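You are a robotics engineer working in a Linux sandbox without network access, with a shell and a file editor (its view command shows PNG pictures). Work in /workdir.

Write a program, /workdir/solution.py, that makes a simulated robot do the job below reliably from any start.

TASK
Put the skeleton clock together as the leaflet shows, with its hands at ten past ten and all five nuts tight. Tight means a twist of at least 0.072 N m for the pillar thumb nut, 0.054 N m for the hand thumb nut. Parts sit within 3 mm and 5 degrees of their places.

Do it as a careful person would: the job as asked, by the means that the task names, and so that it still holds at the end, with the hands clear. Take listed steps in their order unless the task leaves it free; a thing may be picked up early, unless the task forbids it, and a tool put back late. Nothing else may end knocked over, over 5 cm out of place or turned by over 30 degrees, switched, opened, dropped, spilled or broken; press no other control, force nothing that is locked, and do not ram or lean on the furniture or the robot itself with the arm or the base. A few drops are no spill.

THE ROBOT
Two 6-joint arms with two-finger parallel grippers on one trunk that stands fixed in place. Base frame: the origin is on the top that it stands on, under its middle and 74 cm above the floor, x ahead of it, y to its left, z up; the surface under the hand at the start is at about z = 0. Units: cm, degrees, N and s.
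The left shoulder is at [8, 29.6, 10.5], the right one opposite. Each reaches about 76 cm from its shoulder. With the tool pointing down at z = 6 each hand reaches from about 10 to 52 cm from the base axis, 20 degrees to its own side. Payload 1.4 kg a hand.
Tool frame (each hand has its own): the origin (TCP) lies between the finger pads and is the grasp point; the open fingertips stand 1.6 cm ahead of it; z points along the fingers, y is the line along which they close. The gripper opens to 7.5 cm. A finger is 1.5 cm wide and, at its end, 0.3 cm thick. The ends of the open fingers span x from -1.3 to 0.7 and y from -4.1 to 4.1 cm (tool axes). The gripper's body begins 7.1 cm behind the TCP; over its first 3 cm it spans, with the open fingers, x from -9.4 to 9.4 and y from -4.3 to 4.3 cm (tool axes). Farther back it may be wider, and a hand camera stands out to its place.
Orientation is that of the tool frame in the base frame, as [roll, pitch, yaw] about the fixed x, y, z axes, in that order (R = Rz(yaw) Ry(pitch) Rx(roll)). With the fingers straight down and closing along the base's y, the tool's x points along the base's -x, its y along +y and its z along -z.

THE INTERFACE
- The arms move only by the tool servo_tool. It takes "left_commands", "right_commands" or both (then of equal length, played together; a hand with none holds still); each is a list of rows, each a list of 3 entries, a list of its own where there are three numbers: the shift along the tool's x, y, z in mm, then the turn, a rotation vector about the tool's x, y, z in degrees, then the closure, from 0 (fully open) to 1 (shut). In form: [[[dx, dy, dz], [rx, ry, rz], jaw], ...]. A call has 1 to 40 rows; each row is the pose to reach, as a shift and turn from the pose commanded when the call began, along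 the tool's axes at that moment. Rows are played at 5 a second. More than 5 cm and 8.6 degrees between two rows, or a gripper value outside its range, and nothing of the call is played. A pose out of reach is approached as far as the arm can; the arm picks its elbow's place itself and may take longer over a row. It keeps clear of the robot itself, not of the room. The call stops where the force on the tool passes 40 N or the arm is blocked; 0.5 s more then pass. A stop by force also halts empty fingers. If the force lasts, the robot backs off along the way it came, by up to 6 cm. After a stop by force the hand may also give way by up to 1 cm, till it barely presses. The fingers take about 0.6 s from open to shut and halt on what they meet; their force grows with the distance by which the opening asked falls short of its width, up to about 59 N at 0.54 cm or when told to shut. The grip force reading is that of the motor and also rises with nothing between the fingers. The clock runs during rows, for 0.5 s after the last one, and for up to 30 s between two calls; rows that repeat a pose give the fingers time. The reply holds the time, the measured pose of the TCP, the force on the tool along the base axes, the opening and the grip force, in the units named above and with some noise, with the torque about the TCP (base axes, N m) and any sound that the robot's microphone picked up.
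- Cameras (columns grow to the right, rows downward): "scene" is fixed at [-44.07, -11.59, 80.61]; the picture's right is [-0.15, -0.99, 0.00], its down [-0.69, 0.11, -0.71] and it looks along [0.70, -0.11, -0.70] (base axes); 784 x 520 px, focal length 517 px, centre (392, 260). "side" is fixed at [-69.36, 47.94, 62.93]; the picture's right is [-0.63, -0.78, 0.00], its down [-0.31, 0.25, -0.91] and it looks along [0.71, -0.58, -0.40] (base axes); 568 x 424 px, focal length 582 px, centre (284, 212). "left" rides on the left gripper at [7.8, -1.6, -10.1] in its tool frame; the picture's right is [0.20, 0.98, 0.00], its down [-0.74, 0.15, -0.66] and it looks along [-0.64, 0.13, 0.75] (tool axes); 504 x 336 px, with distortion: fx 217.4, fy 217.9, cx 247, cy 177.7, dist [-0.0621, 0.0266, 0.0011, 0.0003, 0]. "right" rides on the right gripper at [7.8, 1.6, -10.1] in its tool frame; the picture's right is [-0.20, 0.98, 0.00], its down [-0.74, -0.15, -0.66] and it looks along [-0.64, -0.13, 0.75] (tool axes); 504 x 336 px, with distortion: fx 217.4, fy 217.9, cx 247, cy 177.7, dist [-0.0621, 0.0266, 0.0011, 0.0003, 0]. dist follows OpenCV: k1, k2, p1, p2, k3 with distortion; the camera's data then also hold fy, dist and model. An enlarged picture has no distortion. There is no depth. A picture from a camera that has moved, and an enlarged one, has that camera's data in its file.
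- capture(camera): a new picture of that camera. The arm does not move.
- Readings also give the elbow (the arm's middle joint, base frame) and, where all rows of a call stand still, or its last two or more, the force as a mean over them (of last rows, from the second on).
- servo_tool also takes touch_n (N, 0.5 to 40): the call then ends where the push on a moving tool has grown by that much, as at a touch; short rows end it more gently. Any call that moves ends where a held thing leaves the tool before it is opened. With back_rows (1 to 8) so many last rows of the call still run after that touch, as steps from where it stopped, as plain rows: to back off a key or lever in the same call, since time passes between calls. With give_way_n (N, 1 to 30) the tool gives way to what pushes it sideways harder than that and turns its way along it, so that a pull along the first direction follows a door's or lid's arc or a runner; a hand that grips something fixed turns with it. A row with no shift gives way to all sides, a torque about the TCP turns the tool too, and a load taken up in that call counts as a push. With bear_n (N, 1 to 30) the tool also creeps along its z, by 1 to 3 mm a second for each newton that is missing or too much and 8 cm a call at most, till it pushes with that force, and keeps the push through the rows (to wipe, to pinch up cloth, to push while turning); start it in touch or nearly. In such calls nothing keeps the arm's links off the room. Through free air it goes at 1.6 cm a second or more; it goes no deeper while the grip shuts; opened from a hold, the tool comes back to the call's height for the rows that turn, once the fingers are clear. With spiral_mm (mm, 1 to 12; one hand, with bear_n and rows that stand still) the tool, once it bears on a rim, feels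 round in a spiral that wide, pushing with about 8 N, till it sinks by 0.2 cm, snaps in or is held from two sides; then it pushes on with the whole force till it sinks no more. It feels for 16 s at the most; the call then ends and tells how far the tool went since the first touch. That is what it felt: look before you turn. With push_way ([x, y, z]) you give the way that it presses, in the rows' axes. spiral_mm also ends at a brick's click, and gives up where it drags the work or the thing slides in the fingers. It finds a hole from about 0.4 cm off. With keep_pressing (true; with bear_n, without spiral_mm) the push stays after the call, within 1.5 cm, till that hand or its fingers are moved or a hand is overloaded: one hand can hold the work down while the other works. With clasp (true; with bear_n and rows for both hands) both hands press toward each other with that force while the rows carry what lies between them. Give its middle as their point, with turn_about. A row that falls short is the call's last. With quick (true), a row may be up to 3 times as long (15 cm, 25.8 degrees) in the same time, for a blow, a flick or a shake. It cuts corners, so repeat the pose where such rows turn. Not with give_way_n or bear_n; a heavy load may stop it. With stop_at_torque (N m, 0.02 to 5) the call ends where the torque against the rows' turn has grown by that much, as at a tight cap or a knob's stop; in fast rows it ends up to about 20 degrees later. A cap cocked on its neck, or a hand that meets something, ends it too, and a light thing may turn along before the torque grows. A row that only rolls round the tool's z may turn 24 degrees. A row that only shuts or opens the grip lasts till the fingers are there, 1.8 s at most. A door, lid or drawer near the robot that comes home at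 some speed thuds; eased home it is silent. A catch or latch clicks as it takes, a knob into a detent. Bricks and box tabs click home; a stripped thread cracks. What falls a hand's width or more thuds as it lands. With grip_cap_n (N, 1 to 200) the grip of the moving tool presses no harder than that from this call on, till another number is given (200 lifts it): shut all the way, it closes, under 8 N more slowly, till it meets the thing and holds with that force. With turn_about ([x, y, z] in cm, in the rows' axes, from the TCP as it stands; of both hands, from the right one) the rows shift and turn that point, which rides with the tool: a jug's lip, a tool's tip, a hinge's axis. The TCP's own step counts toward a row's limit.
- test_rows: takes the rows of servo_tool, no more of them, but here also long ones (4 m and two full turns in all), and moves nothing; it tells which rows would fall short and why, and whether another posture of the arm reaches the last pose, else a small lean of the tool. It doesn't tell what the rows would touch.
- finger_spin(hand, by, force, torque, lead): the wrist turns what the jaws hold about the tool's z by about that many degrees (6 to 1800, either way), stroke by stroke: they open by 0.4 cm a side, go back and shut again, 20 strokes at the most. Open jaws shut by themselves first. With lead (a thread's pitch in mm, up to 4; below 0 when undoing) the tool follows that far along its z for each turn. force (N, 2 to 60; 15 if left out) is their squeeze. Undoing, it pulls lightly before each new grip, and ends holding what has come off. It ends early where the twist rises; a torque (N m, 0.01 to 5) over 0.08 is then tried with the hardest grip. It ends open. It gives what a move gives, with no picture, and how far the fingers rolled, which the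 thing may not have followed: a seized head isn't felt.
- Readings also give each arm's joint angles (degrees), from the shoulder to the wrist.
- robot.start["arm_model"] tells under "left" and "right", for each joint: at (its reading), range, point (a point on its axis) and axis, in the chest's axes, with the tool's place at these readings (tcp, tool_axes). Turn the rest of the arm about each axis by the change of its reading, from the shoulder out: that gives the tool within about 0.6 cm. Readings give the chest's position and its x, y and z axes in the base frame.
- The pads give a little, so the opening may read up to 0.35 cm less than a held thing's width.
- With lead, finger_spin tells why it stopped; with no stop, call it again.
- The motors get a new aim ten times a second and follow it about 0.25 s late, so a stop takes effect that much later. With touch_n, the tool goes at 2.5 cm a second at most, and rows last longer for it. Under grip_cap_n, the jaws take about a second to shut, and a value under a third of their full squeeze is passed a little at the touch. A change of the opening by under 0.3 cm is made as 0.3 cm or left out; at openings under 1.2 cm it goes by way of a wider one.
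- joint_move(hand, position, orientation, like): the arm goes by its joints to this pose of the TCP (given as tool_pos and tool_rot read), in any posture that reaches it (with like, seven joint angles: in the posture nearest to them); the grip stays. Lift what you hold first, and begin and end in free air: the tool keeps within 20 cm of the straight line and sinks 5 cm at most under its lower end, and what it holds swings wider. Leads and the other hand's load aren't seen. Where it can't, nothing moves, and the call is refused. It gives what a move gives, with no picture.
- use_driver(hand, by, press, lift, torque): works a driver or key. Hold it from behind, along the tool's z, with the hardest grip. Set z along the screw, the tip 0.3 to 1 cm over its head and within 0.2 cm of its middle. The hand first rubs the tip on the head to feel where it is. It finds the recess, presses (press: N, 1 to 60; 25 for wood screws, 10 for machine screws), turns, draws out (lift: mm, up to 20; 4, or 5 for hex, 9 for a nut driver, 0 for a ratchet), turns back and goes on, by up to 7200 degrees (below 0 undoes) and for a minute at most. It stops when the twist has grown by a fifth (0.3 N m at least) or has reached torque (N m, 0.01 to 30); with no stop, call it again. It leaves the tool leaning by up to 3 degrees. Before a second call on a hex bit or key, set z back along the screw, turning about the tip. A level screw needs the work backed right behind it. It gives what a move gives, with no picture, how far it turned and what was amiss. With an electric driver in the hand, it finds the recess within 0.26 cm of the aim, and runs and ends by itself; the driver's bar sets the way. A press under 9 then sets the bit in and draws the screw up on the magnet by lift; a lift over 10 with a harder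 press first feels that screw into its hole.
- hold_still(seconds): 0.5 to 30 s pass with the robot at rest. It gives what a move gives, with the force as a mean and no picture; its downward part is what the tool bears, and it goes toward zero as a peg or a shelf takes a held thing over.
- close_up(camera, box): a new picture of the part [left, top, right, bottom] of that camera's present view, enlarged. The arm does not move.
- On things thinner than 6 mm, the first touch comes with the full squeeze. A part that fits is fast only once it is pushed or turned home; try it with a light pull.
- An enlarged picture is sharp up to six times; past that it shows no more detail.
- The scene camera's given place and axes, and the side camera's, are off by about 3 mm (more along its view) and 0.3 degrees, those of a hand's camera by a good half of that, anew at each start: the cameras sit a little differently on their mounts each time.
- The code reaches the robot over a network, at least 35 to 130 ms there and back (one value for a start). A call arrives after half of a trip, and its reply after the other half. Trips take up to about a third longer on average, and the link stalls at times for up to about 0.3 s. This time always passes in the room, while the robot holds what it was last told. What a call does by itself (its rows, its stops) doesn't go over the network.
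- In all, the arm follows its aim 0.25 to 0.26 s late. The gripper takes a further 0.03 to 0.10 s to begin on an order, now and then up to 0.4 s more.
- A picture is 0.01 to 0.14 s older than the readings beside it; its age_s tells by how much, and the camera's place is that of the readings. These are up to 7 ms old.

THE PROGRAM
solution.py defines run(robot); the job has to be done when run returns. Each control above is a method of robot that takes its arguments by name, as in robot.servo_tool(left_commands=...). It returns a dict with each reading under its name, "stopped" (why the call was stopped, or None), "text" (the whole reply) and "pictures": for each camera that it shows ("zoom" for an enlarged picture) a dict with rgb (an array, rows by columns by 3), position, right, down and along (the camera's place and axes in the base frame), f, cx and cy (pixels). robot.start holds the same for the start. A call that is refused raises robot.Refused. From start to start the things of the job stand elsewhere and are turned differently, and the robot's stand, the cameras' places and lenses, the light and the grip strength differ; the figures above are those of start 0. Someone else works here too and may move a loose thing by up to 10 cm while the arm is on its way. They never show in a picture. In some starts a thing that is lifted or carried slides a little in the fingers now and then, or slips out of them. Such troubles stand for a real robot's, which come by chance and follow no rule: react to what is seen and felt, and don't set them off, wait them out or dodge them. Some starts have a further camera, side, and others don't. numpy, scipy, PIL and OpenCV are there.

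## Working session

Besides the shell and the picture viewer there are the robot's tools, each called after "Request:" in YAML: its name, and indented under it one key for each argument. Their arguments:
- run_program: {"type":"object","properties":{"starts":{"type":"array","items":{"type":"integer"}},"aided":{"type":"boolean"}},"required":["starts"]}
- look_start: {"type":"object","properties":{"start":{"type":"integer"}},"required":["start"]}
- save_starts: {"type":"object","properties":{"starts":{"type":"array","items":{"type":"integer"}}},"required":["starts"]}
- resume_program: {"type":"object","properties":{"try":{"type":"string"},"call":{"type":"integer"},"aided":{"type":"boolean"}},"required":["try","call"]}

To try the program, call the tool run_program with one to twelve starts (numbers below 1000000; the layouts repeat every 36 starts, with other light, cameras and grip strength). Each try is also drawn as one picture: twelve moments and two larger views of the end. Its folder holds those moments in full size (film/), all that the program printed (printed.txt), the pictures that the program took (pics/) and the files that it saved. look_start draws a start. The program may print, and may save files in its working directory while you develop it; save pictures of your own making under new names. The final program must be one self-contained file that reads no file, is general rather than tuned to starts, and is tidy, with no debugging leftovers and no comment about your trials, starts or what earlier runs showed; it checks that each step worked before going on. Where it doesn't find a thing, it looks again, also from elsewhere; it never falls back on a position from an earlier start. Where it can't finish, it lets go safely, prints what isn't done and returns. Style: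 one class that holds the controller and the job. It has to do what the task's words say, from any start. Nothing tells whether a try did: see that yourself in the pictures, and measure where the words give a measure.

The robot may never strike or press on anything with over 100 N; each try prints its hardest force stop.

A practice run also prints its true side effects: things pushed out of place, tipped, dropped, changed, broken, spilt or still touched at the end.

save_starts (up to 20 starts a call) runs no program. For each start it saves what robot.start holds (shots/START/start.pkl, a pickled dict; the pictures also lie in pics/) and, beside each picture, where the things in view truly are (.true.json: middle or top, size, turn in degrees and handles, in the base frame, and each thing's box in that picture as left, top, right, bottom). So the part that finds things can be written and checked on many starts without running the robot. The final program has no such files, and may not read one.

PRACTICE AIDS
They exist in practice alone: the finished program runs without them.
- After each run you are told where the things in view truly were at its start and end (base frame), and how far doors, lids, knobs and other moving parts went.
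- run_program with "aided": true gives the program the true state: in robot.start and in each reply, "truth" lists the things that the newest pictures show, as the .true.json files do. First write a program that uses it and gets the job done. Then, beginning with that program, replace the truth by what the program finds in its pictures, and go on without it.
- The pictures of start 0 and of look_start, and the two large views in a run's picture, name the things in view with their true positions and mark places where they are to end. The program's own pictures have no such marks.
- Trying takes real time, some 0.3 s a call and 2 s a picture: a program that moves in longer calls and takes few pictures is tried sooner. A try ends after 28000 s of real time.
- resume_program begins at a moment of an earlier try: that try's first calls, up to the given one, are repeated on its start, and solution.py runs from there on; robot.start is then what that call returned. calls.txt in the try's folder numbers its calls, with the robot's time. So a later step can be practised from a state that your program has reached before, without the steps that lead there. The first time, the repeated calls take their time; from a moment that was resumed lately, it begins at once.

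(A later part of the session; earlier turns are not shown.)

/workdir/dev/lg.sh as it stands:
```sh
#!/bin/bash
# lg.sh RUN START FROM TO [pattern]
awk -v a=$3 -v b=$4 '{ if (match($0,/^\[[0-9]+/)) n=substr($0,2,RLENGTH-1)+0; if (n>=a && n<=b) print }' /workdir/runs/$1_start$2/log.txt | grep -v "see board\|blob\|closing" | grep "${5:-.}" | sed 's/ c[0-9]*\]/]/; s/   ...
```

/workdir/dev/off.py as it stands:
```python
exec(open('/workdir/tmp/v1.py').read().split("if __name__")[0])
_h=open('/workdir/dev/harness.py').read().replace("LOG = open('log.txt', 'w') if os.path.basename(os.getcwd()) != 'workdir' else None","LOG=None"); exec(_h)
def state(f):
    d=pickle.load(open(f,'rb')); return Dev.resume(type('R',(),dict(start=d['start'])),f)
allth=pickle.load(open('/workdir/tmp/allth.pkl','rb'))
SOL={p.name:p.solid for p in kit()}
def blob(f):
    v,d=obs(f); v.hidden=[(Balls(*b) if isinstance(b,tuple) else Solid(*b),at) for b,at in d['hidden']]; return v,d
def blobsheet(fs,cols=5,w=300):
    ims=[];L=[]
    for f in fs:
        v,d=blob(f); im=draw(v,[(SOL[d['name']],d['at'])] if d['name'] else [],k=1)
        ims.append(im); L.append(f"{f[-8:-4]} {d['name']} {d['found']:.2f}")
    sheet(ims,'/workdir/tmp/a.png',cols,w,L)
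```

View /workdir/tmp/a.png

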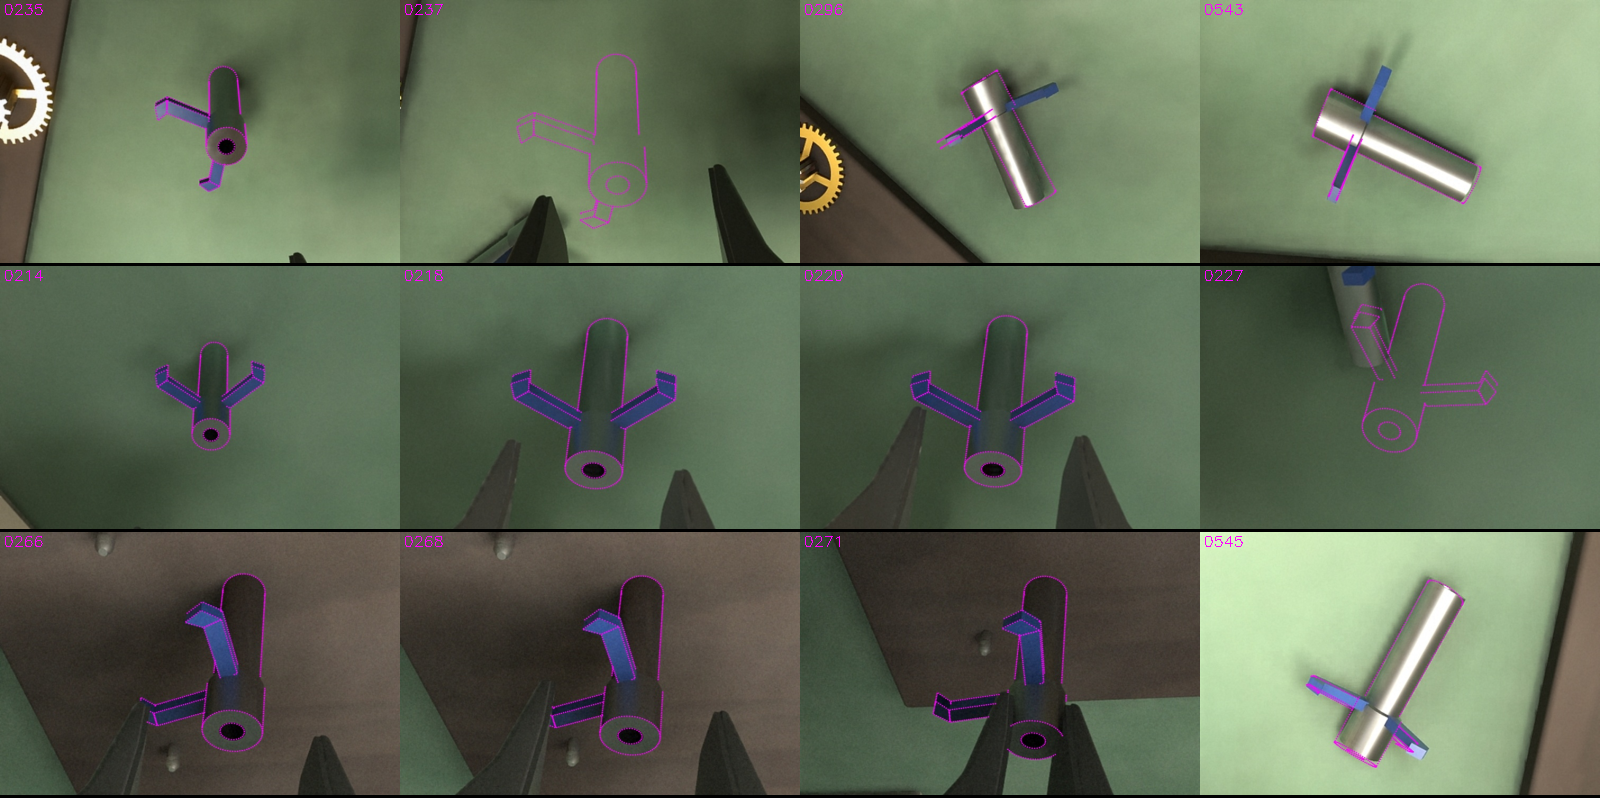

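```bash
cd /workdir; W=330 dev/lg.sh 040 13 250 336 "plan\|TROUB\|!!\|large\|miss"| grep -v tipped | sed 's/; the commanded pose is now the measured one | time: [0-9.]*//' | cut -c1-260; echo;  W=330 dev/lg.sh 040 32 160 326 "plan\|TROUB\|!!\|see large\|miss\|held" | sed 's/; the commanded pose is now the measured one | time: [0-9.]*//' | cut -c1-260; echo; W=330 dev/lg.sh 040 24 1130 1152 "plan\|TROUB\|!!\|see \|miss\|held"| sed 's/; the commanded pose is now the measured one | time: [0-9.]*//' | cut -c1-260
```

```text
[255 t326] plan large wheel right True [34.9 -7.45 2.6 ] 32.0 [ 79.67 26.41 5.13 -62.85 6.38 9.37] [ 37.94 3.3 27.84 -62.64 1.19 1.5 ]
[257 t331] see large wheel [0.63 0.62] [ 0.17 0.28 0.18 0.25 -0.1 -0.05]
[259 t335] see large wheel [0.1 0.09] [-0.7 0.51 0.95 1.32 0.25 0.55]
[259 t335] TROUBLE the large wheel is not where it was
[286 t367] see large wheel [0.66 0.62] [-0.33 0.16 0.49 0. 0.26 0.36]
[289 t377] see large wheel [0.68 0.69] [ 0.25 -0.18 -0.29 -0.32 -0.08 -0.15]
[289 t377] plan large wheel right True [34.9 -7.45 2.6 ] 32.0 [ 92.78 36.9 -5.88 -55.33 -10.37 97.98] [ 37.92 2.73 28.43 -62.67 1.2 1.51]
[292 t392] see large wheel [0.65 0.65] [ 0.15 -0.01 -0.13 0.04 -0.21 0.18]
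 !! 293 servo_tool None | time: 394.3 right hand out of reach, approached as far as the arm can: row 8 (row 8: the arm would meet the robot's body; short by 0.8 cm and 1.0 degrees) right joints allow a turn about the tool's z of: [10.0, 0.0]
[294 t395] TROUBLE the arm was stopped on its way down
[297 t400] plan large wheel right True [34.9 -7.45 2.6 ] 12.0 [ 89.66 35.59 -4.37 -60.45 -28.77 -77.55] [ 50. 14.8 14.44 -32.93 -10.97 110.23]
[299 t411] see large wheel [0.64 0.65] [-0.13 0.05 -0.05 -0.21 -0.13 -0.2 ]
 !! 300 servo_tool None | time: 413.8 right hand out of reach, approached as far as the arm can: row 8 (row 8: the arm would meet the robot's body; short by 0.7 cm and 1.0 degrees) right joints allow a turn about the tool's z of: [30.0, 0.0]
[301 t415] TROUBLE the arm was stopped on its way down
[304 t419] plan large wheel right False [ 15. -12. 0.] 0.0 [ 94.23 37.4 -3.48 -62.7 -42.99 -81.36] [ 62.48 -1.83 36.2 -34.02 0.4 -1.49]
[306 t426] see large wheel [0.65 0.65] [ 0.06 0.05 0.01 -0.06 -0.16 -0.17]
 !! 307 servo_tool None | time: 428.1 right hand out of reach, approached as far as the arm can: row 7 (row 7: the arm would meet the robot's body; short by 0.5 cm and 1.0 degrees) right joints allow a turn about the tool's z of: [20.0, 0.0]
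[308 t429] TROUBLE the arm was stopped on its way down
[311 t434] plan large wheel right False [ 15. -18. 0.] 35.0 [ 82.69 50.77 -37.3 -30.43 -6.99 -61.71] [ 20.53 12.87 36.89 -19.25 19.03 -29.39]
 !! 312 servo_tool None | time: 440.7 right hand out of reach, approached as far as the arm can: row 8 (row 8: the arm would meet the other arm; short by 2.5 cm and 6.0 degrees) right joints allow a turn about the tool's z of: [40.0, -30.0] the left upper arm 
 !! 315 servo_tool None | time: 447.0 right hand out of reach, approached as far as the arm can: row 12 (row 12: the arm would meet the other arm; short by 0.8 cm and 1.0 degrees) right joints allow a turn about the tool's z of: [0.0, -10.0] the right forearm 
[319 t451] see large wheel [0.58 0.59] [ 0.16 -0.12 0.05 0.03 0.07 0.1 ]
 !! 320 servo_tool None | time: 452.4 right hand out of reach, approached as far as the arm can: row 1 (row 1: the arm would meet the other arm; short by 0.4 cm and 1.0 degrees) right joints allow a turn about the tool's z of: [0.0, -10.0]
[321 t453] TROUBLE the arm was stopped on its way down
 !! 323 servo_tool None | time: 455.5 right hand out of reach, approached as far as the arm can: row 1 (row 1: the arm would meet the other arm; short by 0.3 cm and 1.0 degrees) right joints allow a turn about the tool's z of: [0.0, -10.0]
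[325 t458] plan large wheel right False [15. -6. 0.] 8.0 [ 96.83 39.52 -4.01 -66.5 -51.73 -66.34] [ 69.61 1.94 31.29 -40.88 1.32 6.25]
 !! 326 servo_tool None | time: 467.3 left hand out of reach, approached as far as the arm can: row 3 (row 3: the arm would meet the other arm; short by 0.5 cm and 1.0 degrees) left joints allow a turn about the tool's z of: [60.0, 0.0]
[331 t478] see large wheel [0.66 0.64] [-0.2 0.1 -0.05 -0.01 -0.05 0.05]
 !! 332 servo_tool None | time: 479.2 right hand out of reach, approached as far as the arm can: row 4 (row 4: the arm would meet the robot's body; short by 0.6 cm and 1.0 degrees) right joints allow a turn about the tool's z of: [50.0, 0.0]
[333 t480] TROUBLE the arm was stopped on its way down
[336 t485] plan large wheel right True [34.9 -7.45 2.6 ] 32.0 [ 92.91 37.26 -5.92 -55.73 -10.83 97.59] [ 37.92 2.73 28.43 -62.67 1.2 1.51]
[336 t485] TROUBLE no free way for the arm
 !! 339 servo_tool None | time: 499.0 right hand out of reach, approached as far as the arm can: row 2 (row 2: the arm would meet the other arm; short by 0.5 cm and 0.0 degrees) right joints allow a turn about the tool's z of: [50.0, 0.0]

[165 t233] TROUBLE the arm was stopped on its way
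[169 t238] plan large wheel left False [15. 0. 0.] 48.0 [-74.86 37.88 -8.02 -67.64 -33.16 -35.12] [-76.19 -18.66 61.65 -90.36 10.45 10.19]
[172 t245] see large wheel [0.64 0.63] [ 0.25 -0.12 -0.07 -0.06 0.39 0.04]
[174 t248] see large wheel [0.63 0.55] [ 0.38 0.11 -0.05 0.16 0.27 0.33]
[174 t248] pick miss [ 0.36 -0. -0.32]
[176 t252] see large wheel [0.63 0.55] [-0. -0.01 0.01 0.15 0.24 0.05]
[176 t252] pick miss [ 0.09 -0.04 -0.09]
[178 t254] see large wheel [0.63 0.56] [-0. -0.01 0. 0.14 0.3 0.05]
[178 t254] down miss [ 0.06 -0.03 0.05]
 !! 180 servo_tool stopped in row 9 (left hand): the held thing left the tool left joints allow a turn about the tool's z of: [80.0, -150.0] stopped in row 9 (left hand): the held thing left the tool; the commanded pose is now the measured one
[181 t258] TROUBLE the large wheel slipped out of the fingers
[315 t389] see large wheel [0.54 0.51] [-0.22 -0.02 -0.02 0.05 -0.06 0.24]
[317 t393] see large wheel [0.58 0.62] [ 0.12 -0.2 -0.02 -0.33 -0.28 -0.27]
[317 t393] TROUBLE the large wheel cannot be reached
[323 t416] see large wheel [0.69 0.51] [ 0.06 0.29 -0.04 0.08 -0.04 -0.39]
[325 t420] see large wheel [0.54 0.5 ] [-0.35 -0.23 0.07 -0.19 0.59 0.01]
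[325 t420] TROUBLE the large wheel cannot be reached

[1130 t2054] see held [0.53 1. ] [-0. -0. 0. -0.21 0.04 -0.02]
[1133 t2056] see held [0.54 1. ] [ 0.01 0. -0.01 -0.3 0.01 -0.03]
[1136 t2058] see held [0.51 1. ] [ 0. -0.01 0.01 0.16 -0.36 -0. ]
[1140 t2062] see seated [0.59 0.61] [-0.05 -0.01 -0.01 0.43 -0.2 0. ]
[1140 t2062] plan cannon pinion left False [12. 48. 0.] 25.0 [ 75.07 6.22 39.59 -21.84 6.82 -14.8 ] [ 82.84 15.37 28.98 -23.82 -14.37 33.33]
[1142 t2069] see cannon pinion [0.7 0.74] [-0.19 -0.13 0.39 0.22 0.41 0.03]
 !! 1143 servo_tool None | time: 2071.3 left hand out of reach, approached as far as the arm can: row 9 (row 9: the arm would meet the robot's body; short by 0.6 cm and 1.0 degrees) left joints allow a turn about the tool's z of: [90.0, 0.0]
[1144 t2072] TROUBLE the arm was stopped on its way down
[1147 t2076] plan cannon pinion left True [29.46 17.65 8.32] 12.0 [ 67.23 -13.91 50.32 -27.09 7.46 -37.77] [-11.66 -6.06 26.23 -24.79 -10.96 112.91]
[1149 t2079] see cannon pinion [0.59 0.6 ] [-0.01 0.08 -0.2 0.35 0.15 0.01]
 !! 1150 servo_tool None | time: 2081.3 left hand out of reach, approached as far as the arm can: row 6 (row 6: the arm would meet the robot's body; short by 0.3 cm and 0.0 degrees) left joints allow a turn about the tool's z of: [60.0, 0.0]
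[1151 t2082] TROUBLE the arm was stopped on its way down
```

```bash
cd /workdir; W=200 dev/lg.sh 040 16 540 650 "span\|TROUB\|!!\|stroke\|width\|RESULT" | cut -c1-170; echo; W=200 dev/lg.sh 040 0 700 760 "span\|TROUB\|stroke" | cut -c1-170;  W=200 dev/lg.sh 040 6 1600 1692 "span\|TROUB\|stroke\|RESULT" | cut -c1-170
```

```text
[544 t745] width 1.44 30.0
[546 t759] stroke 0.33 0 235.21 0.28 [-0.07, -0.04, 0.03] [1.2, -1.0, 1.9] 1.39 [ 0.2 -0.21 -0.39]
[551 t769] width 1.44 30.5
[553 t781] stroke 0.31 0 235.43 0.15 [-0.04, 0.04, 0.03] [1.2, -1.1, 0.9] 1.39 [ 0.19 -0.19 -0.38]
[558 t792] width 1.45 30.3
[560 t803] stroke 0.24 0 235.45 -0.06 [-0.01, 0.01, 0.03] [1.0, -1.1, 0.4] 1.39 [ 0.22 -0.25 -0.45]
[565 t813] width 1.45 30.0
[567 t826] stroke 0.21 0 235.51 0.03 [-0.02, -0.03, 0.08] [1.2, -0.2, 0.0] 1.39 [ 0.15 -0.25 -0.3 ]
[572 t837] width 1.44 30.6
[574 t849] stroke 0.12 0 235.44 0.11 [-0.07, -0.01, 0.08] [1.2, -0.3, 0.2] 1.39 [ 0.22 -0.2 -0.28]
[579 t859] width 1.44 30.0
[581 t871] stroke 0.09 0 235.32 0.19 [-0.11, -0.04, 0.02] [0.3, -0.1, 0.2] 1.39 [ 0.19 -0.23 -0.29]
[586 t882] width 1.4 27.9
[588 t891] stroke 0.02 0 235.54 0.08 [0.01, -0.03, -0.01] [0.9, -2.2, 0.9] 1.39 [ 0.09 -0.24 -0.34]
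[593 t902] width 1.4 27.8
 !! 594 servo_tool stopped in row 4 (left hand): the held thing left the tool; the commanded pose is now the measured one | time: 902.7 left joints allow a turn about the
[595 t904] stroke -0.01 1 13.57 -0.52 [-0.03, 0.0, -0.04] [0.4, 0.7, 1.9] 0.0 [ 0.08 -0.15 -0.45]
 !! 600 servo_tool stopped in row 4 (left hand): the held thing left the tool; the commanded pose is now the measured one | time: 908.0 left joints allow a turn about the
[601 t909] width 0.0 27.9
[601 t909] stroke -0.01 0 -1.45 0.08 [0.01, -0.02, -0.03] [0.1, -0.4, -0.1] 0.0 [ 0.16 -0.19 -0.69]
[602 t910] TROUBLE the pillar nut 1 does not get tight
[606 t916] span left [ 0. 525. 290.]
[613 t931] width 1.39 28.0
 !! 614 servo_tool stopped in row 3 (left hand): the held thing left the tool; the commanded pose is now the measured one | time: 931.5 left joints allow a turn about the
[615 t932] stroke -0.03 1 4.18 -0.42 [-0.04, 0.0, 0.04] [0.4, -0.2, 0.2] 0.0 [ 0.13 -0.05 -0.59]
[620 t936] width 1.4 28.2
[621 t943] stroke -0.03 0 56.9 1.08 [0.01, -0.03, 0.02] [-3.7, 1.7, -0.4] 1.39 [ 0.26 0.14 -0.28]
[626 t949] width 0.0 27.3
[626 t949] stroke -0.03 0 -1.25 -0.07 [0.0, 0.04, 0.01] [-1.2, -0.1, -1.6] 0.0 [ 0.23 -0.23 -0.63]
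[627 t950] TROUBLE the pillar nut 1 does not get tight
[631 t956] span left [ 0. 525. 290.]
[638 t970] width 1.4 27.9
 !! 639 servo_tool stopped in row 16 (left hand): the torque grew by the amount asked; the commanded pose is now the measured one | time: 975.2 left joints allow a turn a
[640 t976] stroke -0.01 1 83.1 -0.01 [0.05, -0.07, 0.04] [0.1, -0.5, 0.8] 1.4 [ 0.13 0.15 -0.32]
 !! 645 servo_tool stopped in row 4 (left hand): the held thing left the tool; the commanded pose is now the measured one | time: 982.2 left joints allow a turn about the
[646 t983] width 0.0 43.4
[646 t983] stroke -0.07 0 -1.32 -0.06 [0.0, -0.01, 0.04] [0.5, 0.3, 0.3] 0.0 [ 0.27 -0.43 -0.75]
[647 t984] TROUBLE the pillar nut 1 does not get tight

[703 t1378] stroke -0.02 0 55.59 2.07 [-0.01, -0.03, 0.28] [-2.8, -1.3, -0.3] 1.43 [-0.11 0.07 0.14]
[710 t1386] stroke -0.04 1 4.83 0.41 [0.1, -0.14, 0.01] [-1.0, -1.0, 0.2] 1.4 [-0.14 -0.03 0.18]
[716 t1400] stroke -0.05 0 55.59 2.03 [-0.06, -0.06, 0.27] [-2.4, -0.5, -0.2] 1.42 [-0.11 0.04 0.18]
[723 t1408] stroke -0.03 1 6.72 0.69 [0.0, -0.07, 0.09] [-1.1, -0.1, -0.5] 1.4 [-0.08 -0.03 0.23]
[729 t1422] stroke -0.03 0 55.9 1.76 [0.02, 0.02, 0.19] [-3.8, -0.9, -0.2] 1.4 [-0.13 0.04 0.16]
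[730 t1423] TROUBLE the pillar nut 3 does not get tight
[734 t1429] span right [ 0. 525. 290.]
[743 t1445] stroke -0.03 1 7.86 1.14 [0.09, -0.02, 0.11] [-1.6, -0.8, 0.1] 1.4 [-0.14 -0.02 0.43]
[750 t1452] stroke -0.06 2 10.28 0.18 [0.02, -0.16, 0.07] [-0.3, -0.6, 0.3] 1.4 [-0.11 0. 0.31]
[1603 t2825] stroke 0.02 1 10.49 0.7 [0.14, -0.18, 0.03] [0.2, -0.1, -0.6] 1.14 [-0.03 -0.02 0.12]
[1609 t2840] stroke 0.01 0 55.91 1.55 [0.05, 0.0, 0.26] [-1.4, -1.2, -2.2] 1.14 [ 0.07 -0.09 0.13]
[1616 t2848] stroke -0.0 1 10.76 0.96 [0.12, -0.12, 0.07] [-1.3, -0.5, 0.1] 1.14 [ 0.09 -0.02 0.09]
[1622 t2861] stroke 0.01 0 55.95 1.45 [0.08, -0.03, 0.19] [-1.9, -1.9, -1.0] 1.14 [-0.08 -0.15 0.19]
[1629 t2869] stroke 0.02 1 9.92 0.92 [0.05, -0.06, 0.08] [-0.8, -0.7, 0.6] 1.14 [-0.09 -0.04 0.15]
[1635 t2884] stroke 0.02 0 56.03 1.43 [0.02, 0.05, 0.17] [-1.5, -1.0, -1.2] 1.14 [ 0.09 -0.09 0.12]
[1642 t2892] stroke 0.01 1 11.14 0.42 [0.15, -0.08, 0.11] [-0.3, -0.8, 0.7] 1.14 [ 0.04 -0.05 0.15]
[1643 t2893] TROUBLE the hand nut does not get tight
[1647 t2898] span right [ 0. 680. 440.]
[1656 t2914] stroke 0.01 1 7.13 0.18 [0.06, -0.09, 0.01] [0.5, -1.0, 0.3] 1.14 [-0.02 -0.04 0.12]
[1662 t2928] stroke 0.02 0 55.88 1.53 [0.0, -0.09, 0.2] [-2.4, -1.9, -2.0] 1.14 [ 0.11 -0.07 0.12]
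[1669 t2937] stroke 0.01 1 11.64 0.59 [0.15, -0.16, 0.07] [0.1, -0.3, 0.0] 1.14 [-0.04 -0.04 0.13]
[1676 t2944] stroke 0.03 2 7.0 0.08 [0.1, -0.06, 0.02] [0.3, -0.9, 0.4] 1.14 [-0.12 -0.04 0.11]
[1684 t2953] RESULT hour hand [ 0.1 -0.03 -0.08 -0.29 0.52 -0.1 ]
[1687 t2955] RESULT minute hand [ 0.01 0.01 -0.05 -3.09 2.09 -0.15]
```

```bash
cd /workdir; cat src/20_vision.py
```

```text
# ---------------------------------------------------------------- pictures and edge models

class View:
    """An undistorted picture with its camera; `frame` has the columns right, down, along."""

    def __init__(self, picture, frame=None):
        self.rgb = picture["rgb"]
        self.f = picture["f"]
        self.centre = np.array([picture["cx"], picture["cy"]]) - 0.5
        axes = np.array([picture["right"], picture["down"], picture["along"]], float).T
        self.told = pose(picture["position"], Rotation.from_matrix(axes).as_matrix())
        self.frame = self.told if frame is None else frame
        self.size = np.array(self.rgb.shape[1::-1])
        self.hidden = []
        self._tones, self._edges = {}, {}

    def slim(self):
        """Drop what was worked out from the picture, to keep it for later."""
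        self._tones, self._edges = {}, {}
        return self

    def project(self, points):
        local = carry(inverse(self.frame), points)
        depth = np.maximum(local[..., 2:], 0.1)
        return local[..., :2] / depth * self.f + self.centre

    def rays(self, pixels):
        flat = (np.asarray(pixels, float) - self.centre) / self.f
        return np.concatenate([flat, np.ones_like(flat[..., :1])], -1) @ self.frame[:3, :3].T

    def on_level(self, pixels, z=0.0):
        ray = self.rays(pixels)
        return self.frame[:3, 3] + ray * (z - self.frame[2, 3]) / np.minimum(ray[..., 2:], -1e-3)

    def scale(self, point):
        """Pixels to the cm at that point."""
        return self.f / max((point - self.frame[:3, 3]) @ self.frame[:3, 2], 1.0)

    def inside(self, pixels, border=3):
        return np.all((pixels > border) & (pixels < self.size - 1 - border), -1)

    def tones(self, blur=0.8):
        """Log brightness with stressed colour differences, which the light's strength hardly changes."""
        if blur not in self._tones:
            logs = np.log(cv2.GaussianBlur(self.rgb.astype(np.float32), (0, 0), blur) + 12)
            mix = np.array([[0.33, 0.34, 0.33], [1.0, -1.0, 0.0], [0.35, 0.35, -0.7]], np.float32)
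            self._tones[blur] = cv2.transform(logs, mix)
        return self._tones[blur]

    def edges(self, shrink):
        """How clearly each pixel of the shrunk picture lies near an edge, for eight directions."""
        if shrink not in self._edges:
            tones = cv2.resize(self.tones(), None, fx=1 / shrink, fy=1 / shrink, interpolation=cv2.INTER_AREA)
            gx, gy = cv2.Sobel(tones, -1, 1, 0) / 8, cv2.Sobel(tones, -1, 0, 1) / 8
            xx, yy, xy = (gx * gx).sum(2), (gy * gy).sum(2), (gx * gy).sum(2)
            matches = [((xx - yy) * np.cos(a) + 2 * xy * np.sin(a)) / (xx + yy + 0.03 ** 2) for a in np.arange(8) * np.pi / 4]
            self._edges[shrink] = [cv2.GaussianBlur(np.where(m > 0, m ** 3, 0.3 * m).astype(np.float32), (0, 0), 0.9) for m in matches]
        return self._edges[shrink]

    def busy(self):
        """The pixels that lie on a clear edge."""
        tones = self.tones(1.0)
        power = np.sqrt((cv2.Sobel(tones, -1, 1, 0) ** 2 + cv2.Sobel(tones, -1, 0, 1) ** 2).sum(2)) / 8
        return power > 0.03 + 2 * cv2.blur(np.minimum(power, 0.02), (41, 41))

    def sample(self, pixels, blur=0.8):
        grid = pixels.reshape(len(pixels), -1, 2).astype(np.float32)
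        values = cv2.remap(self.tones(blur), grid, None, cv2.INTER_LINEAR, borderMode=cv2.BORDER_REPLICATE)
        return values.reshape(pixels.shape[:-1] + (3,))


def block(corners, stuff, lines=()):
    """A convex body and those of its edges (start, end, sharpness) that show in pictures."""
    corners = np.array(corners, float)
    faces = np.unique(ConvexHull(corners).equations.round(5), axis=0)
    return corners, faces, stuff, [(np.array(a, float), np.array(b, float), w) for a, b, w in lines]


def slab(outline, bottom, top, stuff, edges="t"):
    lines = [((*a, z), (*b, z), 1.0 if letter in edges else 0.3)
             for letter, z in (("t", top), ("b", bottom)) if letter in edges.lower()
             for a, b in zip(outline, list(outline[1:]) + [outline[0]])]
    return block([(x, y, z) for x, y in outline for z in (bottom, top)], stuff, lines)


def bar(x0, x1, y0, y1, bottom, top, stuff, edges="t"):
    return slab([(x0, y0), (x1, y0), (x1, y1), (x0, y1)], bottom, top, stuff, edges)


class Solid:
    """A rigid thing made of upright tubes and convex blocks.

    A tube is (x, y, bottom, top, radius, bore, stuff, edges); `edges` names those that show in
    pictures: t(op rim), b(ottom rim), s(ides), h(ole); capitals stand for toothed or rounded rims.
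    """

    def __init__(self, tubes=(), blocks=()):
        self.tubes, self.blocks = list(tubes), list(blocks)
        self.round = np.array([t[:6] for t in self.tubes], float).reshape(-1, 6)
        ring = np.array([(np.cos(a), np.sin(a), 0) for a in np.arange(16) * np.pi / 8])
        self.pieces = [(np.vstack([ring * r + (x, y, lo), ring * r + (x, y, hi)]), stuff)
                       for x, y, lo, hi, r, _, stuff, _ in self.tubes] + [(b[0], b[2]) for b in self.blocks]
        self.corners = np.vstack([corners for corners, _ in self.pieces])
        self.middle = (self.corners.min(0) + self.corners.max(0)) / 2
        self.radius = np.linalg.norm(self.corners - self.middle, axis=1).max()
        self.turned = not self.blocks

    def stances(self, upright):
        """The ways in which the solid may stand upright, or else lean or lie on the table."""
        spins = [0] if self.turned else np.arange(24) * np.pi / 12
        if upright:
            return list(rz(np.array(spins)))
        hull = ConvexHull(self.corners)
        a, b, c = np.moveaxis(self.corners[hull.simplices], 1, 0)
        areas, normals = np.linalg.norm(np.cross(b - a, c - a), axis=1), hull.equations[:, :3]
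        if self.turned:
            normals = np.stack([np.hypot(*normals.T[:2]), 0 * areas, normals[:, 2]], 1)
        downs = [-UP]
        for normal in normals[np.argsort(-areas)]:
            if max(np.dot(downs, normal)) < 0.98 and areas[normals @ normal > 0.99].sum() > 0.07 * areas.sum():
                downs.append(normal)
        downs += [ry(-tilt) @ -UP for tilt in (0.27, 0.55) if self.turned]
        lying = [rx(np.pi) if down[2] > 0.999 else swing(down, -UP) for down in downs[1:]]
        return [rz(yaw) @ axes for axes in lying for yaw in np.arange(20) * np.pi / 10]

    def leeway(self, at, across, height):
        """How loosely a rough look tells the pose: things that stand or lie have a sure tilt, those that lean do not."""
        return loose(across, height, 6.0 if 6 < lean(at) < 45 else 1.0, 0.0 if self.turned and lean(at) < 6 else 6.0)

    def squared(self, at):
        """The same pose, upright if it nearly is; a round solid that is tipped gets its y axis level."""
        if lean(at) < 2.5:
            return pose(at[:3, 3], rz(heading(at)))
        if not self.turned or lean(at) < 6:
            return at
        return pose(at[:3, 3], rz(np.arctan2(at[1, 2], at[0, 2])) @ ry(np.radians(lean(at))))

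    def outline(self, eye, spacing):
        """Edge points, their directions and their sharpness, for an eye in the solid's own frame."""
        points, ways, sharp = [], [], []

        def line(a, b, weight=1.0):
            length = np.linalg.norm(b - a)
            n = int(round(length / spacing))
            if n:
                points.append(a + np.outer((np.arange(n) + 0.5) / n, b - a))
                ways.append(np.tile((b - a) / length, (n, 1)))
                sharp.append(np.full(n, weight))

        def circle(x, y, z, r, weight=1.0):
            n = max(int(2 * np.pi * r / spacing), 6)
            c, s = np.cos(np.arange(n) * 2 * np.pi / n), np.sin(np.arange(n) * 2 * np.pi / n)
            points.append(np.stack([x + r * c, y + r * s, np.full(n, z)], 1))
            ways.append(np.stack([-s, c, np.zeros(n)], 1))
            sharp.append(np.full(n, weight))

        for x, y, lo, hi, r, bore, _, edges in self.tubes:
            for letter, z in (("t", hi), ("b", lo)):
                if letter in edges.lower():
                    circle(x, y, z, r, 1.0 if letter in edges else 0.3)
                if "h" in edges and (letter == "t" or eye[2] < lo or hi - lo < bore):
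                    circle(x, y, z, bore)
            away = np.hypot(eye[0] - x, eye[1] - y)
            if "s" in edges and away > r:
                for side in (-1, 1):
                    a = np.arctan2(eye[1] - y, eye[0] - x) + side * np.arccos(r / away)
                    foot = np.array([x + r * np.cos(a), y + r * np.sin(a), lo])
                    line(foot, foot + UP * (hi - lo))
        for _, _, _, lines in self.blocks:
            for a, b, weight in lines:
                line(a, b, weight)
        return np.vstack(points), np.vstack(ways), np.concatenate(sharp)

    def hides(self, points, eye, slack=0.012):
        """Which points lie behind or inside the solid, seen from the eye (all in its own frame)."""
        ray = eye - points
        rise = np.where(np.abs(ray[:, 2]) < 1e-9, 1e-9, ray[:, 2])[:, None]

        def between(lo, hi):
            a, b = (lo + slack - points[:, 2:]) / rise, (hi - slack - points[:, 2:]) / rise
            return np.maximum(np.minimum(a, b), 0), np.minimum(np.maximum(a, b), 1)

        x, y, lo, hi, r, bore = self.round.T
        first, last = between(lo, hi)
        dx, dy = points[:, :1] - x, points[:, 1:2] - y
        aa = (ray[:, :1] ** 2 + ray[:, 1:2] ** 2) + 1e-12
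        ab, bb = dx * ray[:, :1] + dy * ray[:, 1:2], dx * dx + dy * dy

        def off(t):
            return (aa * t + 2 * ab) * t + bb

        hit = ((first < last) & (off(np.clip(-ab / aa, first, last)) < (r - slack) ** 2)
               & (np.maximum(off(first), off(last)) >= np.maximum(bore + slack, 0) ** 2)).any(1)
        for _, faces, _, _ in self.blocks:
            speed = ray @ faces[:, :3].T
            t = -(points @ faces[:, :3].T + faces[:, 3] + slack) / np.where(np.abs(speed) < 1e-9, 1e-9, speed)
            hit |= np.where(speed < -1e-9, t, 0).max(1) < np.where(speed >= -1e-9, t, 1).min(1)
        return hit

    def distance(self, points):
        """How far each point (in the solid's own frame) lies outside it."""
        x, y, lo, hi, r, bore = self.round.T
        out = np.hypot(points[:, :1] - x, points[:, 1:2] - y)
        out = np.maximum(out - r, np.where(bore > 2, bore - out, -1))
        over = np.maximum(lo - points[:, 2:], points[:, 2:] - hi)
        near = (np.hypot(np.maximum(out, 0), np.maximum(over, 0)) + np.minimum(np.maximum(out, over), 0))
        near = near.min(1, initial=99.0)
        for _, faces, _, _ in self.blocks:
            near = np.minimum(near, (points @ faces[:, :3].T + faces[:, 3]).max(1))
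        return near


def passing(eye, points, centres):
    """How near the line of sight to each point passes each centre."""
    rays, off = points - eye, centres - eye
    lengths = np.linalg.norm(rays, axis=1)[:, None]
    along = rays @ off.T / lengths
    return np.sqrt(np.maximum((off ** 2).sum(1) - along ** 2, 0) + (along - np.clip(along, 0, lengths)) ** 2)


def unhidden(eye, points, bodies, slack=0.012):
    """Which points the eye sees past these bodies (shape, pose); a negative slack makes the bodies bigger."""
    seen = np.ones(len(points), bool)
    for body, at in bodies:
        near = seen & (passing(eye, points, carry(at, body.middle)[None])[:, 0] < body.radius - slack)
        if near.any():
            back = inverse(at)
            seen[near] = ~body.hides(carry(back, points[near]), carry(back, eye), slack)
    return seen


class Balls:
    """A rough body made of spheres, in the base frame."""

    def __init__(self, centres, radii):
        self.centres, self.radii = centres, radii
        self.middle = centres.mean(0)
        self.radius = (np.linalg.norm(centres - self.middle, axis=1) + radii).max()

    def hides(self, points, eye, slack=0.0):
        return (passing(eye, points, self.centres) < self.radii - slack).any(1)

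    def distance(self, points):
        return (cdist(points, self.centres) - self.radii).min(1)


def visible_edges(view, solid, at, most=500):
    """Edge points of the solid at pose `at` that the view can see: points, pixels, normals, sharpness."""
    eye = carry(inverse(at), view.frame[:3, 3])
    spacing = max(3.0 / view.scale(carry(at, solid.middle)), solid.radius / 80)
    points, ways, sharp = solid.outline(eye, spacing)
    world = carry(at, points)
    keep = np.flatnonzero(view.inside(view.project(world)) & ((world - view.frame[:3, 3]) @ view.frame[:3, 2] > 2))
    if len(keep) > 2 * most:
        keep = keep[np.linspace(0, len(keep) - 1, 2 * most).astype(int)]
    keep = keep[~solid.hides(points[keep], eye)]
    keep = keep[unhidden(view.frame[:3, 3], world[keep], view.hidden)]
    pixels = view.project(world[keep])
    way = view.project(world[keep] + 0.01 * ways[keep] @ at[:3, :3].T) - pixels
    way /= np.maximum(np.linalg.norm(way, axis=1), 1e-9)[:, None]
    return points[keep], pixels, way[:, ::-1] * [1, -1], sharp[keep]


def edge_peaks(view, pixels, normals, reach, blur=0.8):
    """Where along each normal the picture has edges of the same direction, and how clear they are."""
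    steps = np.arange(-reach - 2, reach + 3)
    across = np.array([-1.5, 0, 1.5]) * max(blur, 1)
    along = normals[:, ::-1] * [1, -1]
    grid = (pixels[:, None, None] + steps[:, None, None] * normals[:, None, None]
            + across[:, None] * along[:, None, None])
    tones = view.sample(grid, blur)
    middle = tones.mean(2)
    rise = np.linalg.norm(middle[:, 2:] - middle[:, :-2], axis=2) / 2
    askew = np.linalg.norm(tones[:, 1:-1, 2] - tones[:, 1:-1, 0], axis=2) / (2 * across[2])
    a, b, c = rise[:, :-2], rise[:, 1:-1], rise[:, 2:]
    place = steps[2:-2] + np.clip(0.5 * (a - c) / np.minimum(a - 2 * b + c, -1e-9), -0.5, 0.5)
    power = np.maximum(b - 1.5 * askew[:, 1:-1], 0) * max(blur, 1)
    clear = np.where((b > a) & (b >= c), power ** 2 / (power ** 2 + 0.03 ** 2), 0)
    return place, clear


def fit(views, solid, start, spread, reach=0.3, mean=None):
    """Fit the solid's edges to the views.

    `spread` is the 6 x 6 covariance of the pose round `mean`; `reach` (cm) is how far off the edges
    of `start` may lie. Returns the pose, its covariance and the share of edges that were found.
    """
    mean = start if mean is None else mean
    prior = np.linalg.inv(spread)
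    at, known, found = start, prior, 0.0
    finest = min(0.7 / v.scale(carry(start, solid.middle)) for v in views)
    stages = [reach / 2]
    while stages[-1] > 1.3 * finest:
        stages.append(max(stages[-1] / 2.2, finest))
    for width in stages + stages[-1:]:
        lines = []
        for view in views:
            points, pixels, normals, sharp = visible_edges(view, solid, at)
            if len(points) > 5:
                scale = view.scale(carry(at, solid.middle))
                sigma = np.maximum(width * scale, np.where(sharp < 1, max(0.05 * scale, 0.7), 0.7))
                blur = 0.8 if width * scale < 5 else 1.6
                place, clear = edge_peaks(view, pixels, normals, int(2.5 * sigma.max()) + 1, blur)
                lines.append((view, points, pixels, normals, sharp, sigma, place, clear))
        if not lines:
            return start, spread, 0.0
        for _ in range(4):
            known, pull, hits, total = prior.copy(), prior @ gap(at, mean), 0.0, 0.0
            for view, points, pixels, normals, sharp, sigma, place, clear in lines:
                world = carry(at, points)
                now = view.project(world)
                miss = place - ((now - pixels) * normals).sum(1)[:, None]
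                likely = clear * np.exp(-0.5 * (miss / sigma[:, None]) ** 2)
                weight = likely.sum(1)
                error = (likely * miss).sum(1) / (weight + 1e-9)
                depth = (world - view.frame[:3, 3]) @ view.frame[:3, 2]
                slope = np.column_stack([normals * view.f, -((now - view.centre) * normals).sum(1)])
                slope = slope / depth[:, None] @ view.frame[:3, :3].T
                slope = np.hstack([slope, np.cross(world - at[:3, 3], slope)])
                trust = sharp * weight / (weight + 0.25) / sigma ** 2 / 4
                known += slope.T @ (slope * trust[:, None])
                pull += slope.T @ (trust * error)
                hits += (sharp * (clear * np.exp(-0.5 * (miss / (1.6 * sigma[:, None])) ** 2)).max(1)).sum()
                total += sharp.sum()
            at, found = nudged(at, np.linalg.solve(known, pull)), hits / total
    return at, np.linalg.inv(known), found


def support(view, solid, at):
    """The share of the solid's edges that the picture shows, in the direction in which it shows fewest."""
    _, pixels, normals, sharp = visible_edges(view, solid, at)
    if len(pixels) < 8:
        return 0.0
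    sigma = np.maximum(np.where(sharp < 1, 0.08, 0.04) * view.scale(carry(at, solid.middle)), 1.1)
    place, clear = edge_peaks(view, pixels, normals, int(2.5 * sigma.max()))
    hits = (clear * np.exp(-0.5 * (place / sigma[:, None]) ** 2)).max(1)
    shown, due = ((normals.T * weights) @ normals for weights in (sharp * hits, sharp))
    return np.linalg.eigvals(np.linalg.solve(due + np.eye(2), shown)).real.min()


def exposed(view, solid, at):
    """The share of the solid that lies in the picture and isn't hidden by something else."""
    points = carry(at, solid.corners)
    return np.mean(view.inside(view.project(points)) & unhidden(view.frame[:3, 3], points, view.hidden))


def slide(view, solid, guesses, reach, keep=3, grain=0.12):
    """Slide each guess across the picture by up to `reach` cm; the best (score, pose), best first."""
    middle = carry(guesses[0], solid.middle)
    shrink = max(1.0, round(2 * grain * view.scale(middle)) / 2)
    span = int(reach * view.scale(middle) / shrink) + 1
    maps = [np.pad(m, span + 2) for m in view.edges(shrink)]
    found = []
    for guess in guesses:
        _, pixels, normals, sharp = visible_edges(view, solid, guess, most=200)
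        if len(pixels) < 8:
            continue
        cells = np.round((pixels + 0.5) / shrink - 0.5).astype(int) + 2
        kinds = np.round(np.arctan2(normals[:, 1], normals[:, 0]) / (np.pi / 8)).astype(int) % 8
        crowd = ((cdist(pixels, pixels) < 1.5 * shrink) & (np.abs(normals @ normals.T) > 0.9)).sum(1)
        weights = np.sqrt(sharp) / crowd
        score = np.zeros((2 * span + 1, 2 * span + 1), np.float32)
        for (u, v), kind, weight in zip(cells, kinds, weights / weights.sum()):
            score += np.float32(weight) * maps[kind][v:v + 2 * span + 1, u:u + 2 * span + 1]
        rows, columns = np.nonzero(score >= cv2.dilate(score, np.ones((5, 5))))
        centre = carry(guess, solid.middle)
        for i in np.argsort(-score[rows, columns])[:keep]:
            pixel = view.project(centre) + (np.array([columns[i], rows[i]]) - span) * shrink
            moved = view.frame[:3, 3] + view.rays(pixel) * ((centre - view.frame[:3, 3]) @ view.frame[:3, 2])
            found.append((float(score[rows[i], columns[i]]), shifted(guess, moved - centre)))
    return sorted(found, key=lambda f: -f[0])[:keep]


def cover(view, bodies, shrink, grow=0.0):
    """Which pixels of the shrunk picture these bodies (shape, pose) fill, each grown by that many cm."""
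    mask = np.zeros(np.ceil(view.size[::-1] / shrink).astype(int), np.uint8)
    for body, at in bodies:
        if isinstance(body, Balls):
            shapes = [(centre[None], radius) for centre, radius in zip(body.centres, body.radii)]
        else:
            shapes = [(carry(at, corners), 0.0) for corners, _ in body.pieces]
        for points, radius in shapes:
            depth = (points - view.frame[:3, 3]) @ view.frame[:3, 2]
            if depth.min() > radius + 1:
                hull = cv2.convexHull(np.clip(view.project(points) / shrink, -9000, 9000).round().astype(np.int32))
                cv2.fillConvexPoly(mask, hull, 1)
                cv2.polylines(mask, [np.vstack([hull, hull[:1]])], False, 1, int(2 * (radius + grow) * view.f / depth.mean() / shrink) + 1)
    return mask > 0


def hunt(views, face, places, yaws, keep):
    """Likely poses, well apart, of a big thing that isn't green and has this flat four-cornered face."""
    def on_face(u, v):
        return [np.array([(1 - a) * (1 - b), a * (1 - b), a * b, (1 - a) * b]) @ face for a, b in zip(u, v)]

    def frame(margin):
        du, dv = margin / np.linalg.norm(face[1] - face[0]), margin / np.linalg.norm(face[3] - face[0])
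        run, ends = np.tile(np.linspace(0.1, 0.9, 6), 2), np.repeat([0.0, 1.0], 6)
        return on_face(run, ends + dv * (2 * ends - 1)) + on_face(ends + du * (2 * ends - 1), run)

    points = np.array(frame(-1.5) + on_face([0.3, 0.7, 0.7, 0.3], [0.3, 0.3, 0.7, 0.7]) + frame(3.0))
    signs = np.repeat([1.0, -1.0], [28, 24])
    scores = np.zeros((len(yaws), len(places)))
    for view in views:
        redness = view.tones(1.5)[..., 1]
        foreign = np.clip((redness - np.percentile(redness, 20) - 0.17) / 0.05, -1, 1) * ~cover(view, view.hidden, 1, 1.0)
        for score, yaw in zip(scores, yaws):
            pixels = view.project(places[:, None] + points @ rz(yaw).T).astype(np.float32)
            score += cv2.remap(foreign.astype(np.float32), pixels, None, cv2.INTER_NEAREST) @ signs
    best, found = scores.max(0), []
    for _ in range(keep):
        i = best.argmax()
        found.append(pose(places[i], rz(yaws[scores[:, i].argmax()])))
        best[np.linalg.norm(places - places[i], axis=1) < 7] = -np.inf
    return found
```

```bash
cd /workdir; cat tmp/d1.py | head -40; cat dev/p8.py; ls runs/039*; grep -a "!!" runs/040_start24/log.txt | tail -6 | cut -c1-700;  grep -a "!!" runs/040_start13/log.txt | cut -c1-600 | sed -n 4,6p; grep -a "!!" runs/040_start32/log.txt | cut -c1-400 | head -4
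```

```text
exec(open('/workdir/dev/off.py').read())
import glob
def last(run,s,call):
    fs=sorted(glob.glob(f'runs/{run}_start{s}/state_*.pkl'),key=lambda f:int(f.split('_')[-1][:-4]))
    return state([f for f in fs if int(f.split('_')[-1][:-4])<=call][-1])
def why(c,p):
    tools,cost,pitch=c.holds(p,lean(p.at)>40); at=p.at
    print(p.name,at[:3,3],'lean',lean(at),'dir',at[:3,2],'sunk',c.sunk(carry(at,p.solid.corners)))
    room=np.min([c.leeroom(p,shifted(tools,r*at[2,:3]),e) for r,e in((.45,2),(.45,1.2),(1.2,2),(2.2,2))],0)
    sunk=c.sunk(carry(at,p.solid.corners)); at=shifted(at,UP*np.clip(sunk,-.4*(sunk>-1),.8))
    for a in c.arms:
        T=at@tools; J=a.solve(np.stack([shifted(T,UP*r) for r in(0,1.5,3)])); sl=a.slack(J).min(0)
        out=[]
        for i,j in np.argwhere((sl>-3)&np.isfinite(cost)):
            cs,r=a.balls(J[0,i,j],p.width+2); tab=(cs[:,2]-1.25*r).min()
            rm=c.clearance(a,J[:,i,j],p.width+2,-.9,[p]+c.arms).min()
            near=min(((b.distance(carry(inverse(t),cs[:-10]))-r[:-10]).min(),k) for k,(b,t) in enumerate(c.bodies([p]+c.arms)))
            out.append((min(sl[i,j]-1,(tab+.1)*3,rm-.15,(room[i,j]-.1)*5),np.degrees(pitch[i,0]),j*15,sl[i,j],tab,rm,room[i,j],*near,*np.degrees(J[0,i,j])))
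        print(a.name); [print('  ',np.array(o).round(1)) for o in sorted(out,reverse=True)[:5]]
if __name__=='__main__':
  for s,call,name in((24,272,'barrel'),(0,585,'minute hand')):
    c=last('038',s,call); p=[p for p in c.parts if p.name==name][0]
    d=pickle.load(open(f'runs/038_start{s}/o/{call:04d}.pkl','rb')); p.at=d['at']; why(c,p)
    m=c.plan(p,p.solid.squared(p.at)); print('PLAN',m and (m[0].name,m[2][:3,3],lean(m[1]@pose(axes=FLIP)),np.degrees(m[0].solve(p.at@m[1])),c.keep_out(m[0],m[0].solve(p.at@m[1])[None],3)))
import re
@guard
def run(robot):
    c=Dev(robot); out=[]
    for a in c.arms: c.take_aim(a)
    for a in c.arms: c.travel(a,np.array([a.joints[0],-0.17,-0.3,-0.35,0,0]))
    for a in c.arms: c.travel(a,np.array([np.sign(a.base[1])*.7,-0.17,-0.3,-0.35,0,0]))
    rng=np.random.default_rng(1)
    for a in c.arms:
        n=0; c.set_jaws(a,3.0)
        while n<260:
            s=np.sign(a.base[1])
            if n%3==2: p=a.base*[1,1,0]+rz(rng.uniform(-2,2))@[rng.uniform(6,16),0,0]+UP*rng.choice([1,1,3,8,15])
            else: p=np.array([rng.uniform(-8,16),s*rng.uniform(-8,16),rng.choice([1,1,1,3,8,15,25,35])])
            T=pose(p)@pinch(0,rng.choice(PITCHES[4:]),rng.uniform(0,6.3))
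            q=a.solve(T)
            if not a.slack(q)>2: continue
            if n%3==2: q0=a.solve(shifted(T,unit((p-a.base)*[1,1,0])*14))
            else: q0=q+[s*rng.uniform(.3,.7),0,0,0,0,0]
            if not a.slack(q0)>2: continue
            pre=np.linspace(a.aim,q0,9)[1:]; qs=np.vstack([pre,np.linspace(q0,q,33)[1:]])
            steps=inverse(a.place(a.aim))@a.place(qs)
            r=robot.test_rows(**{a.name+'_commands':[[(10*t[:3,3]).tolist(),np.degrees(turn_of(t)).tolist(),.6] for t in steps]})
            out.append((a.name,qs,r['text'])); n+=1
    pickle.dump((robot.start,out),open('probe.pkl','wb'))
    print(out[0][2][:500]); print(out[1][2][:500])
calls.txt
film
film.png
log.txt
pics
printed.txt
probe.pkl
solution.py
   !! 1143 servo_tool None | time: 2071.3 left hand out of reach, approached as far as the arm can: row 9 (row 9: the arm would meet the robot's body; short by 0.6 cm and 1.0 degrees) left joints allow a turn about the tool's z of: [90.0, 0.0]
   !! 1150 servo_tool None | time: 2081.3 left hand out of reach, approached as far as the arm can: row 6 (row 6: the arm would meet the robot's body; short by 0.3 cm and 0.0 degrees) left joints allow a turn about the tool's z of: [60.0, 0.0]
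   !! 1157 servo_tool None | time: 2096.0 left hand out of reach, approached as far as the arm can: row 9 (row 9: the arm would meet the robot's body; short by 0.4 cm and 1.0 degrees) left joints allow a turn about the tool's z of: [110.0, -100.0]
   !! 1164 servo_tool None | time: 2108.1 left hand out of reach, approached as far as the arm can: row 6 (row 6: the arm would meet the robot's body; short by 0.5 cm and 2.0 degrees) left joints allow a turn about the tool's z of: [0.0, -90.0]
   !! 1171 servo_tool None | time: 2121.5 left hand out of reach, approached as far as the arm can: row 1 (row 1: the arm would meet the robot's body; short by 0.6 cm and 1.0 degrees) left joints allow a turn about the tool's z of: [30.0, 0.0]
   !! 1179 servo_tool None | time: 2138.9 left hand out of reach, approached as far as the arm can: row 4 (row 4: the arm would meet the robot's body; short by 0.3 cm and 0.0 degrees) left joints allow a turn about the tool's z of: [70.0, 0.0]
   !! 312 servo_tool None | time: 440.7 right hand out of reach, approached as far as the arm can: row 8 (row 8: the arm would meet the other arm; short by 2.5 cm and 6.0 degrees) right joints allow a turn about the tool's z of: [40.0, -30.0] the left upper arm leant on something, up to 5 N
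   !! 315 servo_tool None | time: 447.0 right hand out of reach, approached as far as the arm can: row 12 (row 12: the arm would meet the other arm; short by 0.8 cm and 1.0 degrees) right joints allow a turn about the tool's z of: [0.0, -10.0] the right forearm leant on something, up to 5 N
   !! 320 servo_tool None | time: 452.4 right hand out of reach, approached as far as the arm can: row 1 (row 1: the arm would meet the other arm; short by 0.4 cm and 1.0 degrees) right joints allow a turn about the tool's z of: [0.0, -10.0]
   !! 157 servo_tool None | time: 222.1 left hand out of reach, approached as far as the arm can: row 32 (row 32: the arm would meet the other arm; short by 1.9 cm and 6.0 degrees) left joints allow a turn about the tool's z of: [80.0, -160.0]
   !! 160 servo_tool None | time: 225.7 left hand out of reach, approached as far as the arm can: row 4 (row 4: the arm would meet the other arm; short by 1.0 cm and 4.0 degrees) left joints allow a turn about the tool's z of: [80.0, 0.0]
   !! 163 servo_tool None | time: 230.0 left hand out of reach, approached as far as the arm can: row 4 (row 4: the arm would meet the other arm; short by 0.7 cm and 3.0 degrees) left joints allow a turn about the tool's z of: [80.0, 0.0]
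   !! 180 servo_tool stopped in row 9 (left hand): the held thing left the tool; the commanded pose is now the measured one | time: 257.3 left joints allow a turn about the tool's z of: [80.0, -150.0] stopped in row 9 (left hand): the held thing left the tool; the commanded pose is now the measured one
```

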